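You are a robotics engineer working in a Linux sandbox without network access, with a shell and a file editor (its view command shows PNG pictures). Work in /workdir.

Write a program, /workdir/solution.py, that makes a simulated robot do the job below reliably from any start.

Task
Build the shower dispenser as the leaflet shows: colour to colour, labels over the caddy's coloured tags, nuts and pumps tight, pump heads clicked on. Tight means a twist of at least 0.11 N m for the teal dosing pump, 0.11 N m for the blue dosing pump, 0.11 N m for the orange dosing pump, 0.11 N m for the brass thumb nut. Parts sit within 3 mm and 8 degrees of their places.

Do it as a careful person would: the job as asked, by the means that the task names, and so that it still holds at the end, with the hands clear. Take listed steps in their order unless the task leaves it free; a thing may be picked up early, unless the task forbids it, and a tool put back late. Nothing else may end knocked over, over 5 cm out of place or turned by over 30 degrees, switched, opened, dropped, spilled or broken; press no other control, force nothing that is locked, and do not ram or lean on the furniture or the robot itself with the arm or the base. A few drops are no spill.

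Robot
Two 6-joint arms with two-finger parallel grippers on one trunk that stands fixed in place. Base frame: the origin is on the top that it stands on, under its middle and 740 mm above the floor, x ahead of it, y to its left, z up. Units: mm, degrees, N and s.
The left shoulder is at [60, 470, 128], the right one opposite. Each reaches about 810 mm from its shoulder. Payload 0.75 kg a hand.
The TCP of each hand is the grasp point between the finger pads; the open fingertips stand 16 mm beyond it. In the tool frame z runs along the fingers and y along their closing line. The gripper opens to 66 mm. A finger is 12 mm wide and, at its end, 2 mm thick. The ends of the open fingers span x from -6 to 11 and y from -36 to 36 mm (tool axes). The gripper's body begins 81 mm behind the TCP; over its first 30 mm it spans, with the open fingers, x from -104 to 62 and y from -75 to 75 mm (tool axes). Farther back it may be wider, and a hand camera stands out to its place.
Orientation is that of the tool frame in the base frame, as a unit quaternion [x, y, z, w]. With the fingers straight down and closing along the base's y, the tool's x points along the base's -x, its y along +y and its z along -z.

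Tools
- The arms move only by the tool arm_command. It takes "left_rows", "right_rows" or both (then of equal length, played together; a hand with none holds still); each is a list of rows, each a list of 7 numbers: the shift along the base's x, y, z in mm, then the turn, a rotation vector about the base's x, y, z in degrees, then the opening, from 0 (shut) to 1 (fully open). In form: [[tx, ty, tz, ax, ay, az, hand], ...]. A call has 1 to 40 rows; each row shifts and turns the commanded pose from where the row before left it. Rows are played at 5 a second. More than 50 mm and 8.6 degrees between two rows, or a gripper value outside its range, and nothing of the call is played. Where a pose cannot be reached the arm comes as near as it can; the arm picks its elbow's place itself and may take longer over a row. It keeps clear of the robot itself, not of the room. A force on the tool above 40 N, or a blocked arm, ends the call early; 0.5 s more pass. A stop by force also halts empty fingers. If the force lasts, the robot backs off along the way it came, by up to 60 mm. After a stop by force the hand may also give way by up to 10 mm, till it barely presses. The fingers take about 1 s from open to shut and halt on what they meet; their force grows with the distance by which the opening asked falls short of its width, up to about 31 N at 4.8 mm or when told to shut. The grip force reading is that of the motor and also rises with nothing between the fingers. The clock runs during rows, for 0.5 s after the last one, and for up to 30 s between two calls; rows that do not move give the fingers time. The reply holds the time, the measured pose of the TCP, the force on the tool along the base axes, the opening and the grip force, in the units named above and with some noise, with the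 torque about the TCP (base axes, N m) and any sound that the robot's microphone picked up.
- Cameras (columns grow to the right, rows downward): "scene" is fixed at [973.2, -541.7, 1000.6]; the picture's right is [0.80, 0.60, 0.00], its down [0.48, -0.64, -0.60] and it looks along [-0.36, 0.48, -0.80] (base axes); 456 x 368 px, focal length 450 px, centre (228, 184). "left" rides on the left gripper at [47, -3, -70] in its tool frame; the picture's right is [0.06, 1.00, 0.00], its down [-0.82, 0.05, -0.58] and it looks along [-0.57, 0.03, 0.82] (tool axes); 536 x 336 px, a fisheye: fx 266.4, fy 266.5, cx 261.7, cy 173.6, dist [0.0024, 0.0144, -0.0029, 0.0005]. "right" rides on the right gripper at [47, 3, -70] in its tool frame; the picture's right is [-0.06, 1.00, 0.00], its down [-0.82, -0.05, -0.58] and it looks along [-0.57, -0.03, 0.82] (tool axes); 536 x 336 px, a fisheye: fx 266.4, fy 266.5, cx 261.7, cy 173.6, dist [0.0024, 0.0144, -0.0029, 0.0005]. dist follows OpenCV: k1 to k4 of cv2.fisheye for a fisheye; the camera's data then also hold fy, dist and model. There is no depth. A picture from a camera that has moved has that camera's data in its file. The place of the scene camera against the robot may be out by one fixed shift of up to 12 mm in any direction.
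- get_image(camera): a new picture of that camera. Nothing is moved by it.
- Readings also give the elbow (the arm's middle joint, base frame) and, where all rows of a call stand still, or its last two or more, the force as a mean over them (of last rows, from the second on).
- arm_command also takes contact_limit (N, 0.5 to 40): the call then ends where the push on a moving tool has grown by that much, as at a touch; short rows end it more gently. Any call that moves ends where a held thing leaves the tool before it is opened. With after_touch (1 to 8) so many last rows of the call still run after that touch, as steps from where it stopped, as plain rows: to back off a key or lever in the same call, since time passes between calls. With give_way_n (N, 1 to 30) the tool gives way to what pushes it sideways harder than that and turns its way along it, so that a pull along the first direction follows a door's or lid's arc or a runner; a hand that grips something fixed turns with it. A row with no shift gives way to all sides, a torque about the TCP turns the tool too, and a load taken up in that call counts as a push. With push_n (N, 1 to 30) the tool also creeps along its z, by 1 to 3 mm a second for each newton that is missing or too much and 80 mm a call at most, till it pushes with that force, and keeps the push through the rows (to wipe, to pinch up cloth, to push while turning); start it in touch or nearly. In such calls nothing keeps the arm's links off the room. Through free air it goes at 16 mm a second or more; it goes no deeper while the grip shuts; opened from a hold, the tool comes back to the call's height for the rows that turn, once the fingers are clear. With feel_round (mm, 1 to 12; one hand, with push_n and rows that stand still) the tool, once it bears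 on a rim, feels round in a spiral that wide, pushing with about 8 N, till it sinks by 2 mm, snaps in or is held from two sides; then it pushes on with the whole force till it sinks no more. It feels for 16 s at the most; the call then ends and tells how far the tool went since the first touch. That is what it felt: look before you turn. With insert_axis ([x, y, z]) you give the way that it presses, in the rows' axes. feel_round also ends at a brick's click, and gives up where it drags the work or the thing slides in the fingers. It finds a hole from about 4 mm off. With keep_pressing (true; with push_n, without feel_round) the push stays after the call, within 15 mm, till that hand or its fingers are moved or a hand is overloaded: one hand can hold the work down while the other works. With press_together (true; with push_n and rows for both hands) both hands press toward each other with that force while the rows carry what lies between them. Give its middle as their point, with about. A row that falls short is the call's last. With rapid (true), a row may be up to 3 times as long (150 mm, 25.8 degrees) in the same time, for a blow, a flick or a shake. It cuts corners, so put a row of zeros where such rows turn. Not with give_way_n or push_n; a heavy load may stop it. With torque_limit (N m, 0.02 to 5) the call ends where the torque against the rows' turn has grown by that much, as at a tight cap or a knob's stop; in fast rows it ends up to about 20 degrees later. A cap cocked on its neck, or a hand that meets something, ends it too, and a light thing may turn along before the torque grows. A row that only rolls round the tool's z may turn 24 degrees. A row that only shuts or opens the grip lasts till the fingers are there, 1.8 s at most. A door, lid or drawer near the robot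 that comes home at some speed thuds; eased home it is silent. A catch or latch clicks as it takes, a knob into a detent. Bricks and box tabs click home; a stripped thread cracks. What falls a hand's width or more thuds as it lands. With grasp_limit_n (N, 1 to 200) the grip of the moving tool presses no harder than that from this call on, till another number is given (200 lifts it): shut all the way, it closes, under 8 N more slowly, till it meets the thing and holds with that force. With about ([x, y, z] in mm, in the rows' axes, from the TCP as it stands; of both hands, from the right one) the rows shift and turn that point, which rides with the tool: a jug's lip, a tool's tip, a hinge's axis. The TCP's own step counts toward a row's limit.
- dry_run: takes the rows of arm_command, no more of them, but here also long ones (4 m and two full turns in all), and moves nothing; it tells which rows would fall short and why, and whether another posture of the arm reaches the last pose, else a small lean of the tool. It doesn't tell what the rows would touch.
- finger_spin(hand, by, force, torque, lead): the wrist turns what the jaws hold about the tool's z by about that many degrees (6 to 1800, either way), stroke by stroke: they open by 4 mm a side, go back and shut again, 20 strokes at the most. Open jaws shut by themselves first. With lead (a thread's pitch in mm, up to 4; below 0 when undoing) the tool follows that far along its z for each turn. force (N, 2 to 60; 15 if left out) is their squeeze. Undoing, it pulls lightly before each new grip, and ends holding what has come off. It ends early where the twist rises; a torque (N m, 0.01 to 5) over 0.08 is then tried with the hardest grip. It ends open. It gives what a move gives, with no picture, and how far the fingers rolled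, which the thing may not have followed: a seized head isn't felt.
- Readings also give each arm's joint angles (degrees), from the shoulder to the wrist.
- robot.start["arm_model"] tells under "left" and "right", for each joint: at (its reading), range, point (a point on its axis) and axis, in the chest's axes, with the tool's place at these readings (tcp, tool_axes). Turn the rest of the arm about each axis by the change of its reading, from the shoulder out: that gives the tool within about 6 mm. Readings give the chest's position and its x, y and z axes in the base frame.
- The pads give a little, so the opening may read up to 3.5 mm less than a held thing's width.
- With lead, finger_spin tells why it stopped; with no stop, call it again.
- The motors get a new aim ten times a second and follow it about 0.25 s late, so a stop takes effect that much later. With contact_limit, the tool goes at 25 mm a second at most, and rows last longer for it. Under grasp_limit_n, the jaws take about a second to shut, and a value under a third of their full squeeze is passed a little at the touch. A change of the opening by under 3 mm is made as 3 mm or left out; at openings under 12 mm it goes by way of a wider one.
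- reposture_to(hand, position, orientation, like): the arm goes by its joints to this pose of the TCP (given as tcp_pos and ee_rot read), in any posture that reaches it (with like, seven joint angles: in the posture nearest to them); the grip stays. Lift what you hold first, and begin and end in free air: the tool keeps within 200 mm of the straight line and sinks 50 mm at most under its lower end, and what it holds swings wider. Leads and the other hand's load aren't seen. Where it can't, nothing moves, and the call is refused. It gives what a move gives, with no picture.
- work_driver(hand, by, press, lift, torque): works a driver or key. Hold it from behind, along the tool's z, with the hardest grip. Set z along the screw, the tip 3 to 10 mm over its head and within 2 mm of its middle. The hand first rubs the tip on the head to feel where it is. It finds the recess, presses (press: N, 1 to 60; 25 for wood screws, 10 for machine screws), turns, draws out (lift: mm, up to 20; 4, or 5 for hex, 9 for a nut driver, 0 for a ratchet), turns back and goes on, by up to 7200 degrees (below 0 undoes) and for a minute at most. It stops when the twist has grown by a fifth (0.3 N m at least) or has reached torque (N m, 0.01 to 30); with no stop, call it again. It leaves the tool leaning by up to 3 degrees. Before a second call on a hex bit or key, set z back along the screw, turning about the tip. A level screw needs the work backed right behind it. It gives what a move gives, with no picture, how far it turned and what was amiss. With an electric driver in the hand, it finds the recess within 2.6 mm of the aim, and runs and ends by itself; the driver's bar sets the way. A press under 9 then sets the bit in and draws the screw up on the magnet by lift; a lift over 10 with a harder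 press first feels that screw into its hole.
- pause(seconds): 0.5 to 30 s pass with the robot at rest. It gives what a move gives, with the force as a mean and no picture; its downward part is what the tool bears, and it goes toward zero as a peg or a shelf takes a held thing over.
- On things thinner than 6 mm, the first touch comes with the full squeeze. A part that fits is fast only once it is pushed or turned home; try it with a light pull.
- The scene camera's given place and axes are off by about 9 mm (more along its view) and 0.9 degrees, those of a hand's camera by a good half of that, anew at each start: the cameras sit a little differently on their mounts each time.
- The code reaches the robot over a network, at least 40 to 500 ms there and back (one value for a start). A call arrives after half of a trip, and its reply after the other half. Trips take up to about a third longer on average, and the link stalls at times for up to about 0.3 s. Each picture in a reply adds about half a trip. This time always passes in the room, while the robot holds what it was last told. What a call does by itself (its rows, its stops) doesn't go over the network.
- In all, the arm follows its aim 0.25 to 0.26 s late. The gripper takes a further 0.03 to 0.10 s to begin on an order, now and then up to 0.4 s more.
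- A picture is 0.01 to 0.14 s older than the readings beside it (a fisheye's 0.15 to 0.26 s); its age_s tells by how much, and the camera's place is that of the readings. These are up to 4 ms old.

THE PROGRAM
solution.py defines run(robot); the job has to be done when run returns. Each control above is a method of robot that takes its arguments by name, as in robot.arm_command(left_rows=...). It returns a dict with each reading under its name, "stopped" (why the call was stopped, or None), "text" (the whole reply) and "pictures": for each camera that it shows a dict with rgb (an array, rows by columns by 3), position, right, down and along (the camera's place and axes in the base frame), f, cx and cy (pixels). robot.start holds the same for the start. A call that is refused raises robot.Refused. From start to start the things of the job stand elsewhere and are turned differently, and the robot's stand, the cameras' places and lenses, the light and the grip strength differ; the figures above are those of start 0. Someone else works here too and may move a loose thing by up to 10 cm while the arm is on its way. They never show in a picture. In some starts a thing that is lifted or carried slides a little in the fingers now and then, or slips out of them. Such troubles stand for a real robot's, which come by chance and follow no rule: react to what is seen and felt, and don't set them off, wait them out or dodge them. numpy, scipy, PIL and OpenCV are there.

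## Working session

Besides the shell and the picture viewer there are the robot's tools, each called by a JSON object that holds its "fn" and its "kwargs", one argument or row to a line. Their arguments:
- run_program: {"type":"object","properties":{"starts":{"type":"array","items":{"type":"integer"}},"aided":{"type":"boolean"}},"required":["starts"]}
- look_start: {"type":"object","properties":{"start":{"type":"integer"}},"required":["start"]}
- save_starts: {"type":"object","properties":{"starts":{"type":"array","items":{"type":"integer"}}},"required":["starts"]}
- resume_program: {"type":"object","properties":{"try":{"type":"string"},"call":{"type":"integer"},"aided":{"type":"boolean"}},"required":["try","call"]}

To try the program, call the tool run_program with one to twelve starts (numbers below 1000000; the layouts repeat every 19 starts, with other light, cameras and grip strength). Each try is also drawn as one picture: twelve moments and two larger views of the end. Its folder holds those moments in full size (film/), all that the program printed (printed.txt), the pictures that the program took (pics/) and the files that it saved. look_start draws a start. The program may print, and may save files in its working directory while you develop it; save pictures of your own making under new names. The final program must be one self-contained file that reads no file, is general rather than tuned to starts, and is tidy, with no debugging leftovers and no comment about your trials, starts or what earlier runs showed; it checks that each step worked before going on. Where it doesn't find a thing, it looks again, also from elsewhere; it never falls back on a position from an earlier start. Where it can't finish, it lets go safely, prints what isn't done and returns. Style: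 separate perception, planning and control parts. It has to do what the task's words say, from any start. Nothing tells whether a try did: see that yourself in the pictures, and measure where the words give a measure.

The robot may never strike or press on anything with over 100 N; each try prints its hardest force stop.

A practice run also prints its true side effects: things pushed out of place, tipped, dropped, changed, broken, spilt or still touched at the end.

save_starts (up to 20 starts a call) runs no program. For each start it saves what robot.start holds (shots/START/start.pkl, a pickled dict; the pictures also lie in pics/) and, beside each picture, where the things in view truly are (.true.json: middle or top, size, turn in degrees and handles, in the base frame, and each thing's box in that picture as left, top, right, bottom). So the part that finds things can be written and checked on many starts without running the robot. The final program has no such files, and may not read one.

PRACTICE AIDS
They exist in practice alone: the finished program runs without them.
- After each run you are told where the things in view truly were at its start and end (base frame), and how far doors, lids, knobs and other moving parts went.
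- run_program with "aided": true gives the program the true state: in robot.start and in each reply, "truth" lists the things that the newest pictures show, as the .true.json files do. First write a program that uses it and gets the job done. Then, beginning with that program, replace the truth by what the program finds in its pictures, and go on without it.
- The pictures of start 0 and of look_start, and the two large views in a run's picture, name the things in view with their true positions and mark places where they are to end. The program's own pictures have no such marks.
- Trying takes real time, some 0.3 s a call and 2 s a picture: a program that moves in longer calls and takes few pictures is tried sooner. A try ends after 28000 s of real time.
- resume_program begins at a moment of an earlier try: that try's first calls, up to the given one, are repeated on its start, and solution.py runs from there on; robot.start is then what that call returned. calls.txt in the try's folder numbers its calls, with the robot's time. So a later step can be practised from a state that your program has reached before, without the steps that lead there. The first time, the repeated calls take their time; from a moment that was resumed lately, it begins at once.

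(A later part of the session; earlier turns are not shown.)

```bash
cd /workdir/dev; wc -l *.py; cat mk.sh; cat job.py
```

```text
     8 build.py
    20 cache1.py
   103 calib.py
    72 cam0.py
   199 camera.py
   174 control.py
    20 crop.py
    68 devlib.py
    43 e1.py
    72 e2.py
    91 e3.py
     4 ed.py
    61 explore_lib.py
   400 eyes.py
    12 f1.py
    11 f2.py
    17 f3.py
    13 f4.py
    17 f5.py
    24 f6.py
     7 f7.py
    20 fake.py
   134 geo.py
   220 grasp.py
   640 job.py
    81 kin.py
    31 m1.py
    68 m2.py
    33 m3.py
    25 m4.py
    10 m5.py
    10 m_a.py
    17 m_b.py
     9 m_f.py
    14 m_id.py
     7 m_survey.py
    76 meas.py
   143 plan.py
    70 room.py
    99 shapes.py
    88 shapes0.py
    11 sheet.py
    76 spy.py
    16 t1.py
    15 t2.py
    27 t3.py
    46 t4.py
    29 t5.py
    35 t6.py
    23 t7.py
    12 t8.py
    12 ta1.py
    26 ta2.py
    11 ta3.py
     8 tb1.py
     9 tb2.py
    11 tb3.py
     8 tb4.py
    10 tb5.py
     8 tc.py
    19 tg1.py
    12 tg2.py
    21 tg3.py
    17 tg4.py
    24 tg5.py
     9 tg6.py
     7 tg7.py
   248 things.py
    57 things0.py
    16 ti1.py
     8 ti2.py
    23 ti3.py
    17 tj1.py
    15 tk1.py
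    17 tm1.py
     7 tn1.py
    10 tn2.py
     7 tn3.py
    11 top.py
    12 tp1.py
    11 tp2.py
    10 tp3.py
     8 tp4.py
    16 tp5.py
    14 tp6.py
    15 truthlib.py
    12 ts1.py
    10 ts2.py
    13 tw1.py
     4 tx.py
    11 v1.py
  4305 total
#!/bin/bash
cd /workdir/dev && python build.py geo.py kin.py shapes.py things.py room.py camera.py calib.py eyes.py plan.py grasp.py control.py job.py "$@" && python -m py_compile /workdir/solution.py
from control import *
# ======================================================================================
# The job: getting about and finding things
# ======================================================================================

CADDY_LOOKS = ((20, 0, 0), (30, 22, 75), (25, -22, -75), (45, 0, -150), (30, 8, 140))
AREA_LOOKS = {"left": (((640, 170), (15, 0, 100)), ((430, 190), (0, 0, 30)), ((400, 430), (5, 0, -130)),
                       ((470, 330), (20, 10, 150)), ((620, 440), (10, 0, 0)), ((580, 300), (5, -10, -60))),
              "right": (((560, -290), (15, 15, 90)), ((470, -300), (5, -20, -60)), ((510, -410), (0, 0, 0)))}
PARKED = np.array([0.0, -24.0, 98.0, 0.0, 88.0, 0.0])
SAFE_HEIGHT, UNKNOWN_HEIGHT = 330.0, 135.0


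class Scout:
    """Takes the hands' cameras to where they are needed."""

    def __init__(self, robot):
        self.robot, self.world = robot, World()
        self.arms = [Arm(robot, side) for side in SIDES]
        self.eyes = Eyes(robot, self.world, self.arms)
        self.views = []

    def park(self, *arms, table=0.0):
        for arm in arms:
            if np.abs(arm.q - PARKED).max() > 5:
                arm.follow(route(arm, Room(self.world.placed(arm.load), table), PARKED))
                self.carried(arm)

    def carried(self, arm):
        arm.strain = np.zeros(6)
        if arm.load:
            arm.load.T = arm.tool() @ arm.grip

    def travel(self, arm, goal, table=0.0):
        """Takes an arm to these joint angles, once the other one is out of the way."""
        if goal is None:
            raise Setback(f"the {arm.side} arm cannot reach that far")
        self.park(*[other for other in self.arms if other is not arm], table=table)
        arm.follow(route(arm, Room(self.world.placed(arm.load), table), goal))
        self.carried(arm)

    def look(self, arm, target, distance, posture):
        """A picture, if it can be had, from high enough to clear whatever has not been seen yet."""
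        goal = viewpoint(arm, Room(self.world.placed(), UNKNOWN_HEIGHT), np.asarray(target, float), distance, *posture)
        if goal is None or arm.load:
            return []
        arm.opening = FULL_OPENING
        self.travel(arm, goal, UNKNOWN_HEIGHT)
        return [self.eyes.take(arm)]

    def look_from(self, subject, target, direction, distance=200, arms=None):
        stand = vantage([arm for arm in arms or self.arms if not arm.load], self.world, subject, target, direction, distance)
        if stand is None:
            return []
        if stand[0].tool()[2, 3] > SAFE_HEIGHT - 50:
            stand[0].opening = FULL_OPENING
        self.travel(*stand)
        return [self.eyes.take(stand[0])]

    def rise_and_park(self):
        """Takes both hands aside, high over everything, before anything has been seen."""
        for arm in self.arms:
            raised = arm.q.copy()
            while fk(arm.side, raised)[2, 3] < SAFE_HEIGHT:
                raised[1] -= 1
            arm.follow([raised, PARKED])

    def survey(self):
        world, eyes = self.world, self.eyes
        self.rise_and_park()
        views = [eyes.take()]
        eyes.find([world.caddy], views, [np.array([470, 0])], 160)
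        for arm in self.arms:
            for posture in CADDY_LOOKS:
                views += self.look(arm, world.caddy.heart(), 240, posture)
            for place, posture in AREA_LOOKS[arm.side]:
                views += self.look(arm, (*place, 20), 300, posture)
        eyes.learn_fingers(views)
        eyes.learn_arms(views)
        eyes.find([world.leaflet], views, [(190, 0)], 160)
        eyes.find([world.trays[0]], views, [(510, 320)], 130)
        eyes.find([world.trays[1]], views, [(510, -320)], 130)
        eyes.find(world.bottles, views)
        eyes.find([world.bar], views, [(510, -400)], 110)
        eyes.find(world.pumps + world.heads + world.nuts, views)
        eyes.learn_from_parts(views)
        self.views = views
        note("surveyed", [(t.name, round(t.proof, 2)) for t in [world.caddy, world.leaflet] + world.trays + world.parts if t.proof < 0.4])  #D

    def look_round(self, point):
        """Pictures of the table round a point, by the fixed camera and the nearest free hand."""
        self.park(*self.arms)
        arm = min(self.arms, key=lambda arm: length(point - SHOULDER[arm.side]) + 1000 * bool(arm.load))
        views = [self.eyes.take()]
        for posture in ((5, 0, 0), (25, 20, 80), (15, -20, -80)):
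            views += self.look(arm, (point[0], point[1], 20), 300, posture)
        return views

    def look_everywhere(self):
        self.park(*self.arms)
        return [view for arm in self.arms for place, posture in AREA_LOOKS[arm.side] + (((450, 0), (20, 0, 0)),)
                for view in self.look(arm, (*place, 20), 300, posture)]

    def relocate(self, part):
        """Looks for a part that is not where it was: first round that place, then all over the table."""
        last = None if part.T is None else part.heart()
        part.T, part.seat, part.label_read, views = None, None, False, []
        for wide in (False, True)[last is None:]:
            views += self.look_everywhere() if wide else self.look_round(last)
            if part.kind is BAR:
                seeds = [(x, y) for x in (380, 580) for y in range(-500, 501, 200)] if wide else [last]
                self.eyes.find([part], views, seeds, 120)
            else:
                self.eyes.find([part], views)
            note("relocate", part.name, wide, part.proof, part.T is not None and part.heart(), part.T is not None and part.T[:3, 2], tru(self, part))  #D
            if part.proof > (0.25 if wide else 0.36):
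                self.views = views
                return
        part.T = None
        raise Setback(f"the {part.name} cannot be found")

    def follow_caddy(self, views):
        """Finds the caddy in these pictures or, failing that, in new ones."""
        if not self.eyes.check_caddy(views, (8, 30)):
            note("caddy lost", self.eyes.proof)  #D
            self.find_caddy()

    def find_caddy(self):
        if not self.eyes.check_caddy(self.look_round(self.world.caddy.heart()), (8, 50, 120)):
            raise Setback("the caddy cannot be found")

    def read_label(self, bottle):
        for k in range(6):
            doubtful = self.eyes.read_label(bottle, self.views)
            if not doubtful:
                bottle.label_read = True
                return
            T = doubtful[k % len(doubtful)]
            self.views += self.look_from(bottle, apply(T, LABEL), unit(0.7 * Z - T[:3, 1]))
        raise Setback(f"the label of the {bottle.name} cannot be made out")

    def read_tags(self):
        caddy, views = self.world.caddy, []
        for turn in (35, -35, 215, 145, 0, 180):
            front = np.sign(caddy.T[0, 1]) * rz(turn) @ caddy.T[:3, 1]
            tag = apply(caddy.T, TAG * (1, -np.sign(front @ caddy.T[:3, 1]), 1))
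            views += self.look_from(caddy, tag, unit(front + 0.8 * Z), 220)
            self.follow_caddy(views[-1:] or [self.eyes.take()])
            self.eyes.read_tags(views)
            if self.world.socket:
                note("tags", self.world.socket, len(views))  #D
                return
        raise Setback("the caddy's tags cannot be made out")

    def look_from_front(self, part, target, turn, arms=None):
        return self.look_from(part, target, unit(0.9 * Z - rz(turn) @ self.world.caddy.T[:3, 1]), 190, arms)

    def inspect(self, part, arm):
        """Whether a part sits at its seat, as seen from where the arm is or, in doubt, from the sides. If it does
        not, its pose is set to what is seen."""
        world, seat, views = self.world, part.seat, []
        for turn in (None, 40, -40):
            new = [self.eyes.take(arm)] if turn is None else self.look_from_front(part, part.heart(), turn)
            views, part.seat = views + new, None
            if new and self.eyes.check_caddy(new, (8,) if turn is None else (8, 30)) | (turn is None):
                part.T = world.caddy.T @ pose(p=seat)
                there, local = self.eyes.check_fitted(part, new), inv(world.caddy.T) @ part.T
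                note("inspect", part.name, len(views), there, local[:3, 3], azimuth(local[:, 0]), self.eyes.proof, tru(self, part))  #D
                if there and length(local[:3, 3] - seat) < 5:
                    part.seat = seat
                    world.put_caddy(world.caddy.T)
                    return True
        self.eyes.anchor(views)
        part.T = world.caddy.T @ pose(p=seat)
        T = self.eyes.measure(part, views)
        note("measured", T is not None and untwist(inv(world.caddy.T) @ T), self.eyes.proof)  #D
        if T is None:
            raise Lost(f"the {part.name} is not on the caddy")
        part.T = T
        return False


# ======================================================================================
# The job: handling things
# ======================================================================================

# An opening that a part has to pass on its way down: its height over the place where the part is let go, how far
# to go in, how far in shows that it has passed, the leading points of the part, and the stir and swing that help it in.
Gate = collections.namedtuple("Gate", "mouth depth passed tips stir swing")
# How a part goes on: its heights on the caddy when let go and when home, the rise from which it is let down, how far
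# the aim is pressed on at the end, and the gates.
Mount = collections.namedtuple("Mount", "loose home rise press gates")
MOUNTS = {
    BOTTLE: Mount(SOCKET_FLOOR, SOCKET_FLOOR, 40, 4, [Gate(19.3, 9, 4, [0 * Z], 3, 2)]),
    BAR: Mount(BAR_SEAT, BAR_SEAT, 38, 3, [Gate(20, 11, 5.5, [x * X for x in STUDS], 3, 1.3)]),
    NUT: Mount(BAR_TOP + 6, BAR_TOP, 28, 2, [Gate(6, 7.5, 2.8, [0 * Z], 3.2, 0)]),
    PUMP: Mount(123, 117, 105, 3, [Gate(93.2, 35, 15, [-TUBE_LENGTH * Z], 0, 0), Gate(7, 9, 3.2, [0 * Z], 3, 0)]),
    HEAD: Mount(153, 147, 26, 5, [Gate(2.4, 7.4, None, [0 * Z], 0, 0)])}
PITCH = {NUT: 1.0, PUMP: 3.0}
TIGHT = 0.13


class Fitter(Scout):
    """Takes things, and puts them on the caddy."""

    def grasp(self, part, hold, least):
        """Comes to a part, looks at it once more, and grips it."""
        arm, G = hold.arm, hold.grasp.G
        self.park(*[other for other in self.arms if other is not arm])
        arm.opening = hold.opening
        self.travel(arm, arm.model.joints_for(backed(part.T @ G, STAND_OFF)))
        before = part.T  #D
        there = self.eyes.check(part, [self.eyes.take(arm)], least)
        note("seen", part.name, arm.side, there, step_between(before, part.T), self.eyes.proof)  #D
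        if not there:
            raise Lost(f"the {part.name} is not where it was")
        T = part.T @ G
        arm.line(backed(T, 30))
        arm.strain = np.zeros(6)
        arm.line(T, touch=25)
        note("arrived", step_between(T, arm.tool()))  #D
        if length(step_between(T, arm.tool())[:3]) > 7:
            raise Lost(f"something is in the way of the fingers at the {part.name}")
        arm.settle(T, tolerance=1.0)
        arm.set_fingers(0)
        note("gripped", step_between(T, arm.tool()), arm.width, hold.grasp.width)  #D
        if not max(hold.grasp.width - 5, 1) < arm.width < hold.grasp.width + 3:
            arm.set_fingers(hold.opening)
            raise Lost(f"the fingers missed the {part.name}")
        arm.load, arm.grip, part.seat, part.turned = part, inv(G), None, 0.0

    def pick(self, part, hold):
        self.grasp(part, hold, 0.35 if part.proof > 0.5 else 0.25)
        T = hold.arm.tool()
        hold.arm.line(*[shifted(T, shift) for shift in hold.way_out])
        self.watch_load(hold.arm)

    def watch_load(self, arm):
        view = self.eyes.take(arm)
        before = arm.grip  #D
        seen = arm.width > 1 and self.eyes.check_load(arm, view)
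        change = np.r_[apply(arm.grip, arm.load.kind.heart) - apply(before, arm.load.kind.heart), untwist(arm.grip @ inv(before))[3:]]  #D
        if not seen or np.abs(change).max() > 2.5: note("load", seen, change, self.eyes.proof, arm.width)  #D
        if not seen:
            raise Setback(f"the {arm.load.name} does not show in the hand")
        return view

    def release(self, arm):
        """Opens the fingers as far as there is room, and draws them back."""
        part, width = arm.load, arm.width + 1.5
        arm.relax()
        part.T, arm.load = arm.tool() @ arm.grip, None
        arm.set_fingers(access(arm, Room(self.world.placed(part)), arm.tool(), width)[1] or width + 9)
        self.withdraw(arm)

    def withdraw(self, arm):
        """Draws the hand back along its fingers, as far as the arm can."""
        for back in (STAND_OFF, 40, 25, 12):
            if arm.model.joints_for(backed(arm.tool(), back)) is not None:
                arm.line(backed(arm.tool(), back))
                break
        arm.strain = np.zeros(6)

    def drag_caddy(self, place):
        world, caddy = self.world, self.world.caddy
        _, plan = plan_transfer(world, caddy, holds(self.arms, world, caddy, 0), [place], 0)
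        if plan is None:
            raise Setback("there is no way to take hold of the caddy")
        arm = plan[0].arm
        self.grasp(caddy, plan[0], 0.3)
        for gain in (1.0, 0.45, 0.5, 0.6, 0.7):
            step = step_between(arm.tool() @ arm.grip, place) * (1, 1, 0, 0, 0, 1)
            note("drag", step)  #D
< truncated lines 369-433 >
...v(arm.grip)
        for stand in lookouts(arm, world, view, over, apply(local, gate.tips) + gate.mouth * Z):
            arm.line(stand)
            before = world.caddy.T  #D
            seen = self.eyes.check_caddy([self.watch_load(arm)])
            note("lookout", stand[:3, 3] - over[:3, 3], seen, step_between(before, world.caddy.T), self.eyes.proof)  #D
            if seen:
                arm.line(shifted(world.caddy.T @ local, (gate.mouth + 12) * Z) @ inv(arm.grip))
                return
        raise Setback("the caddy does not show past the hand")

    def lower(self, arm, target, height):
        """Takes the load straight down, or up, to that height over its place."""
        arm.shift((target[2, 3] + height - (arm.tool() @ arm.grip)[2, 3]) * Z, pace=6)

    def is_below(self, arm, target, tips, height):
        """Whether these points of the load have come down to that height over their places."""
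        self.watch_load(arm)
        off = apply(arm.load.T, tips) - apply(target, tips)
        note("below?", off[:, 2].max(), height, off[:, :2], arm.force[2])  #D
        return off[:, 2].max() < height and np.abs(off[:, :2]).max() < 9

    def enter(self, arm, local, gate, sighted):
        """Takes the load down through a gate. Where it catches, it is stirred wider, and then lifted and aimed anew."""
        tip, span = np.mean(gate.tips, 0), max(50, np.abs(gate.tips)[:, 0].max())
        for _ in range(4):
            if not sighted:
                self.sight_caddy(arm, local, gate)
            target = self.world.caddy.T @ local
            hover, point = shifted(target, (gate.mouth + 5.5) * Z) @ inv(arm.grip), apply(arm.grip, tip)
            arm.line(hover, pace=8)
            arm.settle(hover, point, span=span)
            note("settled", arm.tries, step_between(hover @ arm.grip, arm.tool() @ arm.grip), tru(self, arm.load))  #D
            over = (arm.tool() @ arm.grip)[2, 3] - target[2, 3] - gate.mouth
            for free, depth, radius in ((over - 2.5, gate.depth + 2.5, gate.stir), (0, 2, 1.5 * gate.stir))[:1 + bool(gate.stir)]:
                if radius:
                    arm.stir(free, depth, radius, gate.swing, point)
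                else:
                    self.lower(arm, target, gate.mouth - gate.depth)
                if gate.passed is None or self.is_below(arm, target, gate.tips, gate.mouth - gate.passed):
                    return target
            arm.relax()
            self.lower(arm, target, gate.mouth + 18)
            if sighted:
                self.eyes.check_caddy([self.watch_load(arm)])
        raise Setback(f"the {arm.load.name} does not go on")

    def put_on(self, part, x):
        """Puts a part on the caddy, that far along it, and sees that it sits there."""
        mount = MOUNTS[part.kind]
        if part.kind is BOTTLE and not part.label_read:
            self.read_label(part)
        arm, local = self.bring(part, (x, 0, mount.loose), mount.rise)
        arm.heard = ""
        for gate in mount.gates:
            target = self.enter(arm, local, gate, gate is not mount.gates[0])
        if gate.depth < gate.mouth:
            self.lower(arm, target, -mount.press)
            if not self.is_below(arm, target, gate.tips, 4):
                arm.stir(0, 3, 2, gate.swing, apply(arm.grip, np.mean(gate.tips, 0)))
        part.clicked = "snap" in arm.heard
        self.release(arm)
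        part.T, part.seat = target, np.array([x, 0, mount.loose])
        self.confirm(part, arm)

    def confirm(self, part, arm):
        if not self.inspect(part, arm):
            raise Setback(f"the {part.name} sits askew")

    def check_label(self, bottle):
        """Sees from the front that a bottle in the caddy does not show a plain face there."""
        views = self.look_from_front(bottle, apply(bottle.T, LABEL), 0)
        if views and self.eyes.check_caddy(views):
            evidence = self.eyes.label_evidence(bottle, bottle.T, views)
            note("label", evidence)  #D
            if evidence < -1:
                bottle.seat, bottle.label_read, self.views = None, False, views
                raise Setback(f"the label of the {bottle.name} is not over its tag")

    def find_again(self, part, arm):
        """Finds a fitted part exactly, in the picture of the hand that is about to work on it."""
        if not self.eyes.check_fitted(part, [self.eyes.take(arm)]):
            self.withdraw(arm)
            self.confirm(part, arm)
            raise Setback(f"the {part.name} does not show under the hand")

    def stroke(self, part, arm, angle, pace):
        """Takes a screw between the fingers from straight above and turns it; returns whether it resisted."""
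        arm.roll(-SIGN[arm.side] * arm.q[5] - np.sign(angle) * max(abs(angle) / 2, 60))
        before = part.T  #D
        self.find_again(part, arm)
        T = screwing_pose(part.T[:3, 3] + 21.5 * Z, azimuth(-arm.tool()[:3, 0])) @ pose(p=-X)
        dbg = ("z", part.T[2, 3], step_between(before, part.T)[:2], self.eyes.proof)  #D
        if length(step_between(arm.tool(), T)[:3]) > 5:
            arm.line(T, pace=8)
        arm.settle(T, tolerance=1.0)
        arm.set_fingers(0)
        if abs(arm.width - part.kind.grips[0].width + 1.5) > 3.5:
            raise Setback(f"the fingers missed the {part.name}")
        start = arm.q[5]
        resisted = "torque" in (arm.roll(angle, pace, torque_limit=TIGHT if angle > 0 else 1.0) or "")
        gone, mount = SIGN[arm.side] * (arm.q[5] - start), MOUNTS[part.kind]
        note("stroke", *dbg, arm.tries, gone, resisted, arm.twist, arm.width, arm.heard)  #D
        part.turned += gone
        sunk = part.seat[2] - max(mount.loose - PITCH[part.kind] * max(part.turned, 0) / 360, mount.home)
        part.T, part.seat = shifted(part.T, -sunk * Z), part.seat - sunk * Z
        return resisted

    def tighten(self, part):
        """Screws a part down, stroke by stroke, till it resists twice running with its whole thread run in."""
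        mount, point, wide = MOUNTS[part.kind], part.T[:3, 3] + 21 * Z, part.kind.grips[0].width + 12
        thread = 360 * (mount.loose - mount.home) / PITCH[part.kind]
        arm = min(self.arms, key=lambda arm: screwing_cost(arm, point))
        T = screwing_pose(point, azimuth(point - SHOULDER[arm.side]))
        high = max(up for up in range(25, 56, 5) if up == 25 or reach_cost(arm, shifted(T, up * Z)) < 12)
        arm.opening, arm.heard = wide, ""
        self.travel(arm, arm.model.joints_for(shifted(T, high * Z)))
        self.follow_caddy([self.eyes.take(arm)])
        stops, most = 0, part.turned + thread + 1100
        while stops < 2:
            if part.turned > most:
                raise Setback(f"the {part.name} does not get tight")
            stops = stops + 1 if self.stroke(part, arm, *((40, 5) if stops else (300, 12))) else 0
            if stops == 2 and part.turned > thread - 270:
                arm.roll(5, 2.5)
                note("last", part.turned, arm.twist)  #D
            arm.set_fingers(wide)
        cocked = part.turned <= thread - 270
        if cocked:
            self.stroke(part, arm, -min(part.turned + 90, 300), 8)
            arm.set_fingers(wide)
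        arm.roll(-SIGN[arm.side] * arm.q[5])
        self.withdraw(arm)
        self.confirm(part, arm)
        if cocked:
            raise Setback(f"the {part.name} binds before it is down")

    def press_home(self, head):
        """Presses a head down with the fingertips till it snaps. It takes on their lean, so they stand straight."""
        def stance(arm, lean, up):
            top = apply(head.T, (18 + up) * Z)
            return pose(rz(azimuth(top - SHOULDER[arm.side])) @ ry(180 - lean), top) @ pose(p=-FINGERTIP)

        def best(arms, up, weight):
            return min(((weight * lean + reach_cost(arm, stance(arm, lean, up)), arm, lean)
                        for arm in arms for lean in (0, 1, 2, 3, 4, 6, 9, 13)), key=lambda option: option[0])[1:]

        arm, lean = best(self.arms, 6, 12)
        arm.opening = 30
        self.travel(arm, arm.model.joints_for(stance(arm, best([arm], 25, 3)[1], 25)))
        self.find_again(head, arm)
        arm.opening, arm.heard = 6, ""
        arm.line(stance(arm, lean, 5), pace=5)
        arm.settle(stance(arm, lean, 5), FINGERTIP, tolerance=1.0)
        note("press", arm.side, lean, arm.width)  #D
        arm.shift(-11 * Z, pace=4)
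        arm.push(36, FINGERTIP)
        arm.relax()
        arm.line(stance(arm, best([arm], 25, 3)[1], 25), pace=8)
        arm.set_fingers(30)
        head.clicked |= "snap" in arm.heard
        head.seat[2] = MOUNTS[HEAD].home if head.clicked else head.seat[2]
        self.confirm(head, arm)
        if not head.clicked:
            raise Setback(f"the {head.name} does not click on")


# ======================================================================================
# The job: the steps in their order
# ======================================================================================


class Job(Fitter):
    TRIES = 5

    def place_caddy(self):
        """Slides the caddy to where the hands can reach straight down to all its screws."""
        world = self.world
        places = caddy_places(self.arms, world)
        if not places:
            raise Setback("there is no place at which the caddy can be worked on")
        _, place, blocking = places[0]
        note("caddy to", place[:2, 3], azimuth(place[:, 0]), [t.name for t in blocking], working_cost(self.arms, place))  #D
        for part in blocking:
            self.clear_away(part, place)
        self.drag_caddy(place)
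        if working_cost(self.arms, world.caddy.T) > working_cost(self.arms, place) + 20:
            raise Setback("the caddy did not come to its place")

    def clear_away(self, part, place):
        world = self.world
        keep_out = [(world.caddy.shape, stepped(world.caddy.T, s * step_between(world.caddy.T, place))) for s in (0.5, 1)]
        mount = MOUNTS[part.kind]
        targets = alike(place @ pose(p=mount.loose * Z), part.kind.period)
        _, staging = plan_staging(self.arms, world, part, self.choices(part), targets, mount.rise, keep_out)
        if staging is None:
            raise Setback(f"the {part.name} cannot be moved out of the caddy's way")
        self.set_aside(part, *staging)

    def station(self, part):
        """How far along the caddy a part belongs."""
        if part.kind is NUT:
            return STUDS[self.world.nuts.index(part)]
        return 0.0 if part.kind is BAR else self.world.socket[part.paint]

    def fit(self, part):
        """Puts a part on and makes it fast, as far as that is still to do."""
        if part.T is None:
            self.relocate(part)
        if part.seat is None:
            self.put_on(part, self.station(part))
        if part.kind is BOTTLE:
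            self.check_label(part)
        elif part.kind is HEAD:
            self.press_home(part)
        elif part.kind in PITCH:
            self.tighten(part)
        part.done = True

    def free_hands(self):
        """Brings the hands clear after a setback. Returns the part that has slipped out of one, if any."""
        world, dropped = self.world, None
        for arm in self.arms:
            arm.relax()
            if arm.load is world.caddy or arm.load and arm.width < 1:
                dropped = arm.load
                self.release(arm)
            elif arm.load:
                arm.load.T = arm.tool() @ arm.grip
                if self.lift_needed(arm.load):
                    arm.shift(self.lift_needed(arm.load) * Z, pace=8)
            elif world.things() and Room(world.placed()).hand_gap(arm.tool(), arm.width) < 20:
                arm.set_fingers(arm.opening or arm.width + 9)
                self.withdraw(arm)
        return dropped

    def recover(self, thing, lost):
        """Finds out, after a setback, where the thing that was worked on and the caddy are now."""
        dropped = self.free_hands()
        missing = dropped or (thing if lost else None)
        if missing in self.world.parts:
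            self.relocate(missing)
        elif thing is not None:
            self.find_caddy()

    def persist(self, steps):
        """Does some (thing, action) steps. One that meets a setback is tried again after the others."""
        steps, setbacks, failure = collections.deque(steps), collections.Counter(), None
        while steps:
            thing, action = step = steps.popleft()
            try:
                action()
                checkpoint(self, thing and thing.name)  #D
                continue
            except (Setback, self.robot.Refused) as setback:
                print(f"Setback: {setback}.")
                note("SETBACK", setback)  #D
                setbacks[thing] += 1
                trouble = setback
            try:
                self.recover(thing, isinstance(trouble, Lost))
            except (Setback, self.robot.Refused) as further:
                print(f"Setback: {further}.")
                note("SETBACK", further)  #D
            held = thing is not None and self.holder(thing)
            if setbacks[thing] < self.TRIES:
                steps.insert(0 if held or thing and thing.seat is not None else len(steps), step)
            elif held:
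                raise trouble
            else:
                failure = trouble
        if failure:
            raise failure

    def build(self):
        world = self.world
        if world.caddy.T is None:
            self.persist([(None, self.survey)])
        if not world.socket:
            self.persist([(bottle, functools.partial(self.read_label, bottle)) for bottle in world.bottles])
            self.persist([(world.caddy, self.place_caddy)])
            self.persist([(world.caddy, self.read_tags)])
        for parts in (world.bottles, [world.bar], world.nuts, world.pumps, world.heads):
            self.persist([(part, functools.partial(self.fit, part)) for part in parts if not part.done])

    def put_down(self, arm):
        """Sets what a hand holds down on a free part of the table."""
        part = arm.load
        _, plan = plan_transfer(self.world, part, self.choices(part), free_places(self.world, part, []), SET_DOWN_RISE)
        if plan is None:
            raise Setback(f"there is no place to set the {part.name} down")
        self.set_aside(part, *plan)

    def finish(self):
        """Empties the hands and takes them aside, and prints what is not done."""
        for action in (self.free_hands, *(functools.partial(self.put_down, arm) for arm in self.arms if arm.load),
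                       *(functools.partial(self.park, arm) for arm in self.arms)):
            try:
                action()
            except (Setback, self.robot.Refused) as setback:
                print(f"Setback: {setback}.")
        left = [part.name for part in self.world.parts if not part.done]
        print(f"Not done: {', '.join(left)}." if left else "The dispenser is built.")
```

```bash
cd /workdir/dev; cat control.py
```

```text
from grasp import *
# ======================================================================================
# Control
# ======================================================================================


class Arm:
    """Moves one arm to true poses. A joint comes to rest short of its aim by its friction, and sags under weight,
    so the aim is led by that much; slack is where in its band of friction each joint stands now, and strain how far
    the aim has run on beyond that."""

    FRICTION = np.array([0.3, 0.7, 0.45, 0.08, 0.06, 0.24])
    SAG = np.array([0.0, 0.18, 0.15, 0.7, 0.9, 0.0])
    GIVE = np.array([0.36, 0.36, 0.3, 1.4, 1.8, 0.0])
    LEAST_STEP = np.array([0.25, 0.25, 0.4, 0.0, 0.0, 0.0])

    def __init__(self, robot, side):
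        self.robot, self.side, self.heard = robot, side, ""
        self.model = ArmModel(side, inv(self.read(robot.start)) @ View(robot.start["pictures"][side]).given)
        self.slack, self.strain, self.opening = np.zeros(6), np.zeros(6), FULL_OPENING
        self.load = self.grip = self.taken = None

    def read(self, reply):
        side = self.side
        T = pose(Rotation.from_quat(reply[f"{side}_ee_rot"]).as_matrix(), reply[f"{side}_tcp_pos"])
        self.q = joints_near(side, T, np.delete(reply[f"{side}_joint angles"], 2))
        self.width, self.force = reply[f"{side}_gripper_width"], np.array(reply[f"{side}_force"])
        self.twist = -T[:3, 2] @ reply[f"{side}_wrist_torque"]
        self.heard += "".join(line for line in reply["text"].splitlines() if line.startswith("heard"))
        return T

    def tool(self):
        return self.model.tool(self.q)

    def aim(self, q, slack):
        return fk(self.side, q - self.SAG * weight_torques(self.side, q) + slack)

    def play(self, steps, most_turn=8.5, **options):
        """Plays steps of the commanded pose, and returns why they were stopped, if so."""
        rows = []
        for step in steps:
            pieces = math.ceil(max(length(step[:3]) / 49, length(step[3:]) / most_turn, 1))
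            rows += [[*(step / pieces).tolist(), self.opening / FULL_OPENING]] * pieces
        for first in range(0, len(rows), 40):
            reply = self.robot.arm_command(**{f"{self.side}_rows": rows[first:first + 40]}, **options)
            self.read(reply)
            if reply["stopped"]:
                self.slack, self.strain = np.zeros(6), np.zeros(6)
                return reply["stopped"]
        return None

    def paced(self, way, pace):
        """Joint angles, row by row, along a way; no row is longer than pace, and the ends are eased."""
        dense = [self.q]
        for q in way:
            dense += list(np.linspace(dense[-1], q, 2 + int(np.abs(q - dense[-1]).max() / 3))[1:])
        steps = [step_between(fk(self.side, a), fk(self.side, b)) for a, b in zip(dense, dense[1:])]
        effort = np.cumsum([0] + [max(length(s[:3]) / pace, length(s[3:]) / min(pace, 7.5), 1e-6) for s in steps])
        marks = np.cumsum([1.0] if effort[-1] < 0.4 else [0.6] + [1.0] * int(effort[-1]) + [0.5, 0.2])
        return np.array([np.interp(marks / marks[-1] * effort[-1], effort, joint) for joint in np.array(dense).T]).T

    def follow(self, way, pace=40.0, touch=None):
        """Goes through joint waypoints. With touch (N), it stops at such a push and tells whether it did."""
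        aims, slack, last, run = [self.aim(self.q, self.slack)], self.slack, self.q, np.zeros(6)
        for k, q in enumerate(self.paced(way, pace)):
            move = q - last
            run = np.where(move * run < 0, 0, run) + move
            slack = np.where(np.abs(run) > 0.05 + 0.3 * self.LEAST_STEP, np.sign(run) * self.FRICTION, slack)
            aims += [self.aim(last, (self.slack + 3 * slack) / 4)] * (k == 0) + [self.aim(q, slack)]
            last = q
        steps = [step_between(a, b) for a, b in zip(aims, aims[1:])] + [np.zeros(6)]
        stopped = self.play(steps, **({"contact_limit": touch} if touch else {}))
        if not stopped:
            self.note_lag(slack + last - self.q, run)
        elif not touch or "left the tool" in stopped:
            raise Setback(f"the {self.side} arm was stopped ({stopped})")
        return bool(stopped)

    def note_lag(self, lag, run):
        """Splits what the joints lag behind their aim, after running so far one way, into slack and strain."""
        self.slack = np.clip(lag, np.where(run > 0.6, self.FRICTION - 0.1, -self.FRICTION),
                             np.where(run < -0.6, 0.1 - self.FRICTION, self.FRICTION))
        self.strain = self.strain + lag - self.slack

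    def relax(self):
        """Takes the aim back to where the tool is, after it has pressed or pulled on something."""
        step = step_between(self.aim(self.q + self.strain, self.slack), self.aim(self.q, self.slack))
        self.strain = np.zeros(6)
        if length(step) > 1.5:
            self.play([step / 4] * 4 + [np.zeros(6)])

    def line(self, *poses, pace=15.0, touch=None):
        """Moves the tool along straight lines through true poses."""
        way, last = [], self.tool()
        for T in poses:
            step = step_between(last, T)
            count = 1 + int(max(length(step[:3]) / 12, length(step[3:]) / 4))
            way += [self.model.joints_for(stepped(last, step * (k + 1) / count)) for k in range(count)]
            last = T
        if any(q is None for q in way):
            raise Setback(f"the {self.side} arm cannot reach along that line")
        return self.follow(way, pace, touch)

    def shift(self, step, **options):
        return self.line(shifted(self.tool(), step), **options)

    def settle(self, T, point=(0, 0, 0), tolerance=0.7, span=50.0, rounds=3):
        """Brings a point of the tool, and what lies within span of it, over the place that it has in the pose T: for
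        some rounds with all joints and then, as the large ones cannot take very small steps, with the wrist alone. It
        lets be when something holds the wrist back."""
        goal, before = self.model.joints_for(T), self.strain
        for k in range(rounds + 6):
            now = self.tool()
            miss, turn = apply(T, point) - apply(now, point), step_between(now, T)[3:]
            coarse = k < rounds and goal is not None and (abs(miss[2]) > 3 or length(turn[:2]) > 1.2 or length(miss[:2]) > 3.5)
            if not coarse and max(length(miss[:2]), span * math.radians(abs(turn[2]))) < tolerance * (1 + 0.08 * k):
                break
            q = np.where(np.abs(goal - self.q) > self.LEAST_STEP, goal, self.q) if coarse else self.q.copy()
            then = self.model.tool(q)
            left = np.r_[(apply(T, point) - apply(then, point))[:2], step_between(then, T)[5]]
            q += (1.0 if coarse else 0.75) * self.wrist_steps(q, point) @ left
            self.follow([q], 8.0)
            if np.abs(self.strain - before)[3:5].max() > 0.8:
                note("held back", self.strain - before)  #D
                self.relax()
                break
        self.strain = np.zeros(6)
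        self.tries = k  #D

    def wrist_steps(self, q, point):
        """The steps of the joints, of which only the wrist's move, for a level shift of a point and a turn about the upright."""
        J = jacobian(self.side, q, point)[[0, 1, 5]] * (0, 0, 0, 1, 1, 1)
        return np.linalg.solve(J.T @ J + 0.03 * np.eye(6), J.T)

    def play_aims(self, aims):
        stopped = self.play([step_between(a, b) for a, b in zip(aims, aims[1:])] + [np.zeros(6)])
        if stopped:
            raise Setback(f"the {self.side} arm was stopped ({stopped})")

    def stir(self, free, depth, radius, swing, point):
        """Goes down by free, to where a point of the tool may catch, and on by depth. While it can only press lightly,
        the wrist takes that point round a growing spiral and swings it to and fro."""
        goal, wrist = self.model.joints_for(shifted(self.tool(), -(free + depth) * Z)), self.wrist_steps(self.q, point)
        if goal is None:
            raise Setback(f"the {self.side} arm cannot reach that pose")
        slack = np.where(np.abs(goal - self.q) > 0.3 * self.LEAST_STEP + 0.05, np.sign(goal - self.q) * self.FRICTION, self.slack)
        aims = [self.aim(self.q, self.slack)]
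        for k in range(1, 40):
            gone = np.interp(k, (0, 6, 33, 39), (0, free + 0.1 * depth, free + min(depth, 6), free + depth))
            size = np.interp(k, (6, 12, 32, 37), (0, 0.45, 1, 0))
            sway = size * np.array([radius * math.cos(0.85 * k), radius * math.sin(0.85 * k), swing * math.sin(1.35 * k)])
            aims.append(self.aim(self.q + (goal - self.q) * gone / (free + depth) + wrist @ sway, slack))
        self.play_aims(aims)
        self.note_lag(slack + goal - self.q, np.zeros(6))

    def push(self, most, point):
        """Leans down on a point of the tool, harder and harder, till a snap is heard or the force (N) is reached. Each
        joint is aimed on by as much as it will give, so that the tool stays straight."""
        per_newton = -self.GIVE * np.degrees(jacobian(self.side, self.q, point)[2]) / 1000
        q, start, force = self.q + self.strain, self.tool(), 0.0
        while force < most and "snap" not in self.heard and self.force[2] < 33:
            self.play_aims([self.aim(q + (force + more) * per_newton, self.slack) for more in (0, 1.5, 3)])
            force += 3
        self.strain = q + force * per_newton - self.q
        note("pushed", force, self.force, self.heard, step_between(start, self.tool()))  #D

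    def set_fingers(self, opening):
        self.opening = float(np.clip(opening, 0, FULL_OPENING))
        self.play([np.zeros(6)] * 2)

    def roll(self, angle, pace=20.0, **options):
        """Turns the tool about its own axis, clockwise as seen from behind."""
        axis = self.aim(self.q, self.slack)[:3, 2]
        return self.play([np.r_[0, 0, 0, angle * axis], np.zeros(6)], pace, **options)
```

```bash
cd /workdir/dev; sed -n 205,305p job.py; cat spy.py m_a.py build.py ed.py
```

```text
    def grasp(self, part, hold, least):
        """Comes to a part, looks at it once more, and grips it."""
        arm, G = hold.arm, hold.grasp.G
        self.park(*[other for other in self.arms if other is not arm])
        arm.opening = hold.opening
        self.travel(arm, arm.model.joints_for(backed(part.T @ G, STAND_OFF)))
        before = part.T  #D
        there = self.eyes.check(part, [self.eyes.take(arm)], least)
        note("seen", part.name, arm.side, there, step_between(before, part.T), self.eyes.proof)  #D
        if not there:
            raise Lost(f"the {part.name} is not where it was")
        T = part.T @ G
        arm.line(backed(T, 30))
        arm.strain = np.zeros(6)
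        arm.line(T, touch=25)
        note("arrived", step_between(T, arm.tool()))  #D
        if length(step_between(T, arm.tool())[:3]) > 7:
            raise Lost(f"something is in the way of the fingers at the {part.name}")
        arm.settle(T, tolerance=1.0)
        arm.set_fingers(0)
        note("gripped", step_between(T, arm.tool()), arm.width, hold.grasp.width)  #D
        if not max(hold.grasp.width - 5, 1) < arm.width < hold.grasp.width + 3:
            arm.set_fingers(hold.opening)
            raise Lost(f"the fingers missed the {part.name}")
        arm.load, arm.grip, part.seat, part.turned = part, inv(G), None, 0.0

    def pick(self, part, hold):
        self.grasp(part, hold, 0.35 if part.proof > 0.5 else 0.25)
        T = hold.arm.tool()
        hold.arm.line(*[shifted(T, shift) for shift in hold.way_out])
        self.watch_load(hold.arm)

    def watch_load(self, arm):
        view = self.eyes.take(arm)
        before = arm.grip  #D
        seen = arm.width > 1 and self.eyes.check_load(arm, view)
        change = np.r_[apply(arm.grip, arm.load.kind.heart) - apply(before, arm.load.kind.heart), untwist(arm.grip @ inv(before))[3:]]  #D
        if not seen or np.abs(change).max() > 2.5: note("load", seen, change, self.eyes.proof, arm.width)  #D
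        if not seen:
            raise Setback(f"the {arm.load.name} does not show in the hand")
        return view

    def release(self, arm):
        """Opens the fingers as far as there is room, and draws them back."""
        part, width = arm.load, arm.width + 1.5
        arm.relax()
        part.T, arm.load = arm.tool() @ arm.grip, None
        arm.set_fingers(access(arm, Room(self.world.placed(part)), arm.tool(), width)[1] or width + 9)
        self.withdraw(arm)

    def withdraw(self, arm):
        """Draws the hand back along its fingers, as far as the arm can."""
        for back in (STAND_OFF, 40, 25, 12):
            if arm.model.joints_for(backed(arm.tool(), back)) is not None:
                arm.line(backed(arm.tool(), back))
                break
        arm.strain = np.zeros(6)

    def drag_caddy(self, place):
        world, caddy = self.world, self.world.caddy
        _, plan = plan_transfer(world, caddy, holds(self.arms, world, caddy, 0), [place], 0)
        if plan is None:
            raise Setback("there is no way to take hold of the caddy")
        arm = plan[0].arm
        self.grasp(caddy, plan[0], 0.3)
        for gain in (1.0, 0.45, 0.5, 0.6, 0.7):
            step = step_between(arm.tool() @ arm.grip, place) * (1, 1, 0, 0, 0, 1)
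            note("drag", step)  #D
            if length(step) < 5:
                break
            arm.line(stepped(arm.tool() @ arm.grip, gain * step) @ inv(arm.grip), pace=8)
        self.release(arm)
        caddy.T = levelled(caddy.T)
        self.follow_caddy([self.eyes.take(arm)])
        note("caddy at", step_between(place, caddy.T), self.eyes.proof)  #D

    def holder(self, part):
        return next((arm for arm in self.arms if arm.load is part), None)

    def lift_needed(self, part):
        """How far a part has to go straight up to come free of the caddy; None if it is not down on it."""
        mount, local = MOUNTS[part.kind], inv(self.world.caddy.T) @ part.T
        lift = mount.loose + mount.rise - local[2, 3]
        on_it = abs(local[0, 3]) < 130 and abs(local[1, 3]) < 15 and local[2, 2] > 0.9 and 10 < lift < mount.rise + 12
        return lift if on_it else None

    def choices(self, part):
        """The ways to take a part or, if it is held, the one in which it is."""
        arm = self.holder(part)
        if arm:
            return [(0, Hold(arm, Grasp(inv(arm.grip), arm.width + 1.5), 0, []))]
        return holds(self.arms, self.world, part, self.lift_needed(part))

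    def set_aside(self, part, hold, place):
        arm = hold.arm
        if arm.load is None:
            self.pick(part, hold)
        self.travel(arm, arm.model.joints_for(shifted(place, SET_DOWN_RISE * Z) @ inv(arm.grip)))
        self.watch_load(arm)
        arm.line(shifted(place, -Z) @ inv(arm.grip), touch=15)
from job import *
cv2.setNumThreads(1)
import pickle, traceback, os
np.set_printoptions(precision=1,suppress=True,linewidth=220)
SPY=[]
def note(*a):
    def f(x):
        if isinstance(x,(float,np.floating)): return f'{x:.2f}'
        if isinstance(x,np.ndarray): return '['+' '.join(f'{v:.1f}' for v in x.ravel())+']'
        if isinstance(x,tuple): return '('+' '.join(f(v) for v in x)+')'
        return str(x)
    if SPY:
        with open('log.txt','a') as o: print(f'#{SPY[0].n()}',*map(f,a),file=o)
    else: print(*map(f,a))
import builtins; builtins.note=note
class Spy:
    """Records every call for offline replay."""
    def __init__(s, robot, base=0): s.robot=robot; s.start=robot.start; s.Refused=robot.Refused; s.calls=[('start',{},robot.start)]; s.base=base; s.job=None; s.snaps={}; SPY[:]=[s]
    def n(s): return s.base+len(s.calls)-1
    def __getattr__(s, name):
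        if name.startswith('__'): raise AttributeError(name)
        def call(**kw):
            r=getattr(s.robot,name)(**kw); s.calls.append((name,kw,r))
            if name=='get_image' and s.job and kw['camera']!='scene': s.snaps[s.n()]=pickle.dumps(state(s.job))
            return r
        return call
    def save(s): pickle.dump(s.calls,open('calls.pkl','wb')); pickle.dump(s.snaps,open('snaps.pkl','wb'))
    def truth(s,word):
        for _,_,r in s.calls[::-1]:
            T=[t for t in r.get('truth') or [] if word in t['name']]
            if T: return [(t['name'].split()[0],t['centre'],t['yaw'],t['tilt']) for t in T]
def everything(w): return [w.caddy,w.leaflet]+w.trays+w.parts
def state(j):
    w=j.world
    return dict(things=[{k:v for k,v in t.__dict__.items() if k not in ('kind','shape','seen')} for t in everything(w)],socket=w.socket,scene=j.eyes.scene.errors,
        arms=[dict(mount=a.model.given_mount,errors=a.model.errors,slack=a.slack,strain=a.strain,opening=a.opening,grip=a.grip,load=a.load and a.load.name,q=a.q,width=a.width) for a in j.arms])
def checkpoint(j,tag):
    pickle.dump(state(j),open(f'ck_{j.robot.n()}.pkl','wb')); note('CHECKPOINT',tag,'t',[c[2]['time'] for c in j.robot.calls if 'time' in c[2]][-1],'cpu',round(time.process_time()))
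def restore(robot,S):
    j=Job.__new__(Job); j.robot=robot; j.world=w=World(); j.views=[]; j.arms=[]
    for t,d in zip(everything(w),S['things']): t.__dict__.update(d)
    w.socket=S['socket']
    for side,d in zip(SIDES,S['arms']):
        a=Arm.__new__(Arm); a.robot=robot; a.side=side; a.model=ArmModel(side,d['mount']); a.model.errors=d['errors']
        a.strain=d.get('strain',np.zeros(6)); a.heard=''; a.force=np.zeros(3); a.slack,a.opening,a.grip,a.q,a.width=d['slack'],d['opening'],d['grip'],d['q'],d['width']; a.load=([t for t in everything(w) if t.name==d['load']]+[None])[0]; j.arms.append(a)
    j.eyes=Eyes(robot,w,j.arms); j.eyes.scene.errors=S['scene']
    return j
def begin(robot,ck=None):
    j=Job(Spy(robot)) if ck is None else restore(Spy(robot,ck[1]),pickle.load(open(f'/workdir/runs/{ck[0]}/ck_{ck[1]}.pkl','rb')))
    j.robot.job=j
    return j

def rel(j,word,fresh=True):
    """truth of things in the true caddy frame"""
    if fresh: j.robot.get_image(camera='scene')
    c=j.robot.truth('caddy')[0]; C=pose(rz(c[2]),(c[1][0],c[1][1],0))
    if C[:3,0]@j.world.caddy.T[:3,0]<0: C=C@pose(rz(180))
    return ' | '.join(f"{n} {apply(inv(C),p).round(1)} yaw {wrap(y-azimuth(C[:,0])):.1f} tilt {t}" for n,p,y,t in j.robot.truth(word) or [] if length(apply(inv(C),p)[:2]/(140,45))<1)+f' || caddy {np.round(c[1][:2],1)} {c[2]}'
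builtins.rel=rel

TRUE={'locking bar':'locking bar','first nut':'brass thumb nut','second nut':'brass thumb nut','caddy':'dispenser caddy'}
for c in COLOURS: TRUE.update({c+' bottle':c+' pump bottle',c+' pump':c+' dosing pump',c+' pump head':c+' pump head'})
CENTRE={PUMP:(0,0,-23.8),HEAD:(0,-10.3,9),BOTTLE:(0,0,61),BAR:(0,0,3),NUT:(0,0,8),CADDY:(0,0,64)}
def tru(j,part):
    """true origin of a part in the true caddy frame (as if upright), from the newest truth"""
    if not j.robot.start.get('truth'): return ''
    j.robot.get_image(camera='scene')
    c=j.robot.truth('caddy'); T=j.robot.truth(TRUE[part.name])
    if not c or not T: return '|| ?'
    c=c[0]; C=pose(rz(c[2]),(c[1][0],c[1][1],0))
    if C[:3,0]@j.world.caddy.T[:3,0]<0: C=C@pose(rz(180))
    n,p,y,t=min(T,key=lambda t:length(np.array(t[1])-part.heart()) if part.T is not None else 0)
    l=apply(inv(C),p)
    if length(l[:2]/(140,45))>1: return f'|| true {p} yaw {y} tilt {t}'
    return f"|| true {(l-CENTRE[part.kind]).round(1)} yaw {wrap(y-azimuth(C[:,0])):.0f} tilt {t} caddy {c[1][:2]} {c[2]}"
builtins.tru=tru; builtins.checkpoint=checkpoint
from spy import *
def run(robot):
    j=begin(robot)
    try:
        try: j.build(); note('DONE')
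        except Exception: note(traceback.format_exc()); print(traceback.format_exc()[-400:])
        j.finish()
        if robot.start.get('truth'):
            for p in j.world.parts: note('end',p.name,tru(j,p) if p.T is not None else None)
    finally: j.robot.save()
import re, sys
out = []
for f in sys.argv[1:]:
    src = open('/workdir/dev/' + f).read()
    names = [g[:-3] for g in sys.argv[1:]]
    src = '\n'.join(l for l in src.split('\n') if not re.match(r'from (%s) import \*' % '|'.join(names), l))
    out.append(src.strip('\n'))
open('/workdir/solution.py', 'w').write('\n\n\n'.join(out) + '\n')
def sub(f,a,b,n=1):
    s=open(f).read(); assert s.count(a)>=1,(f,a[:60]); open(f,'w').write(s.replace(a,b) if n==0 else s.replace(a,b,n))
def block(f,start,end,new):
    s=open(f).read(); a=s.index(start); b=s.index(end,a+1) if end else len(s); open(f,'w').write(s[:a]+new+s[b:])
```

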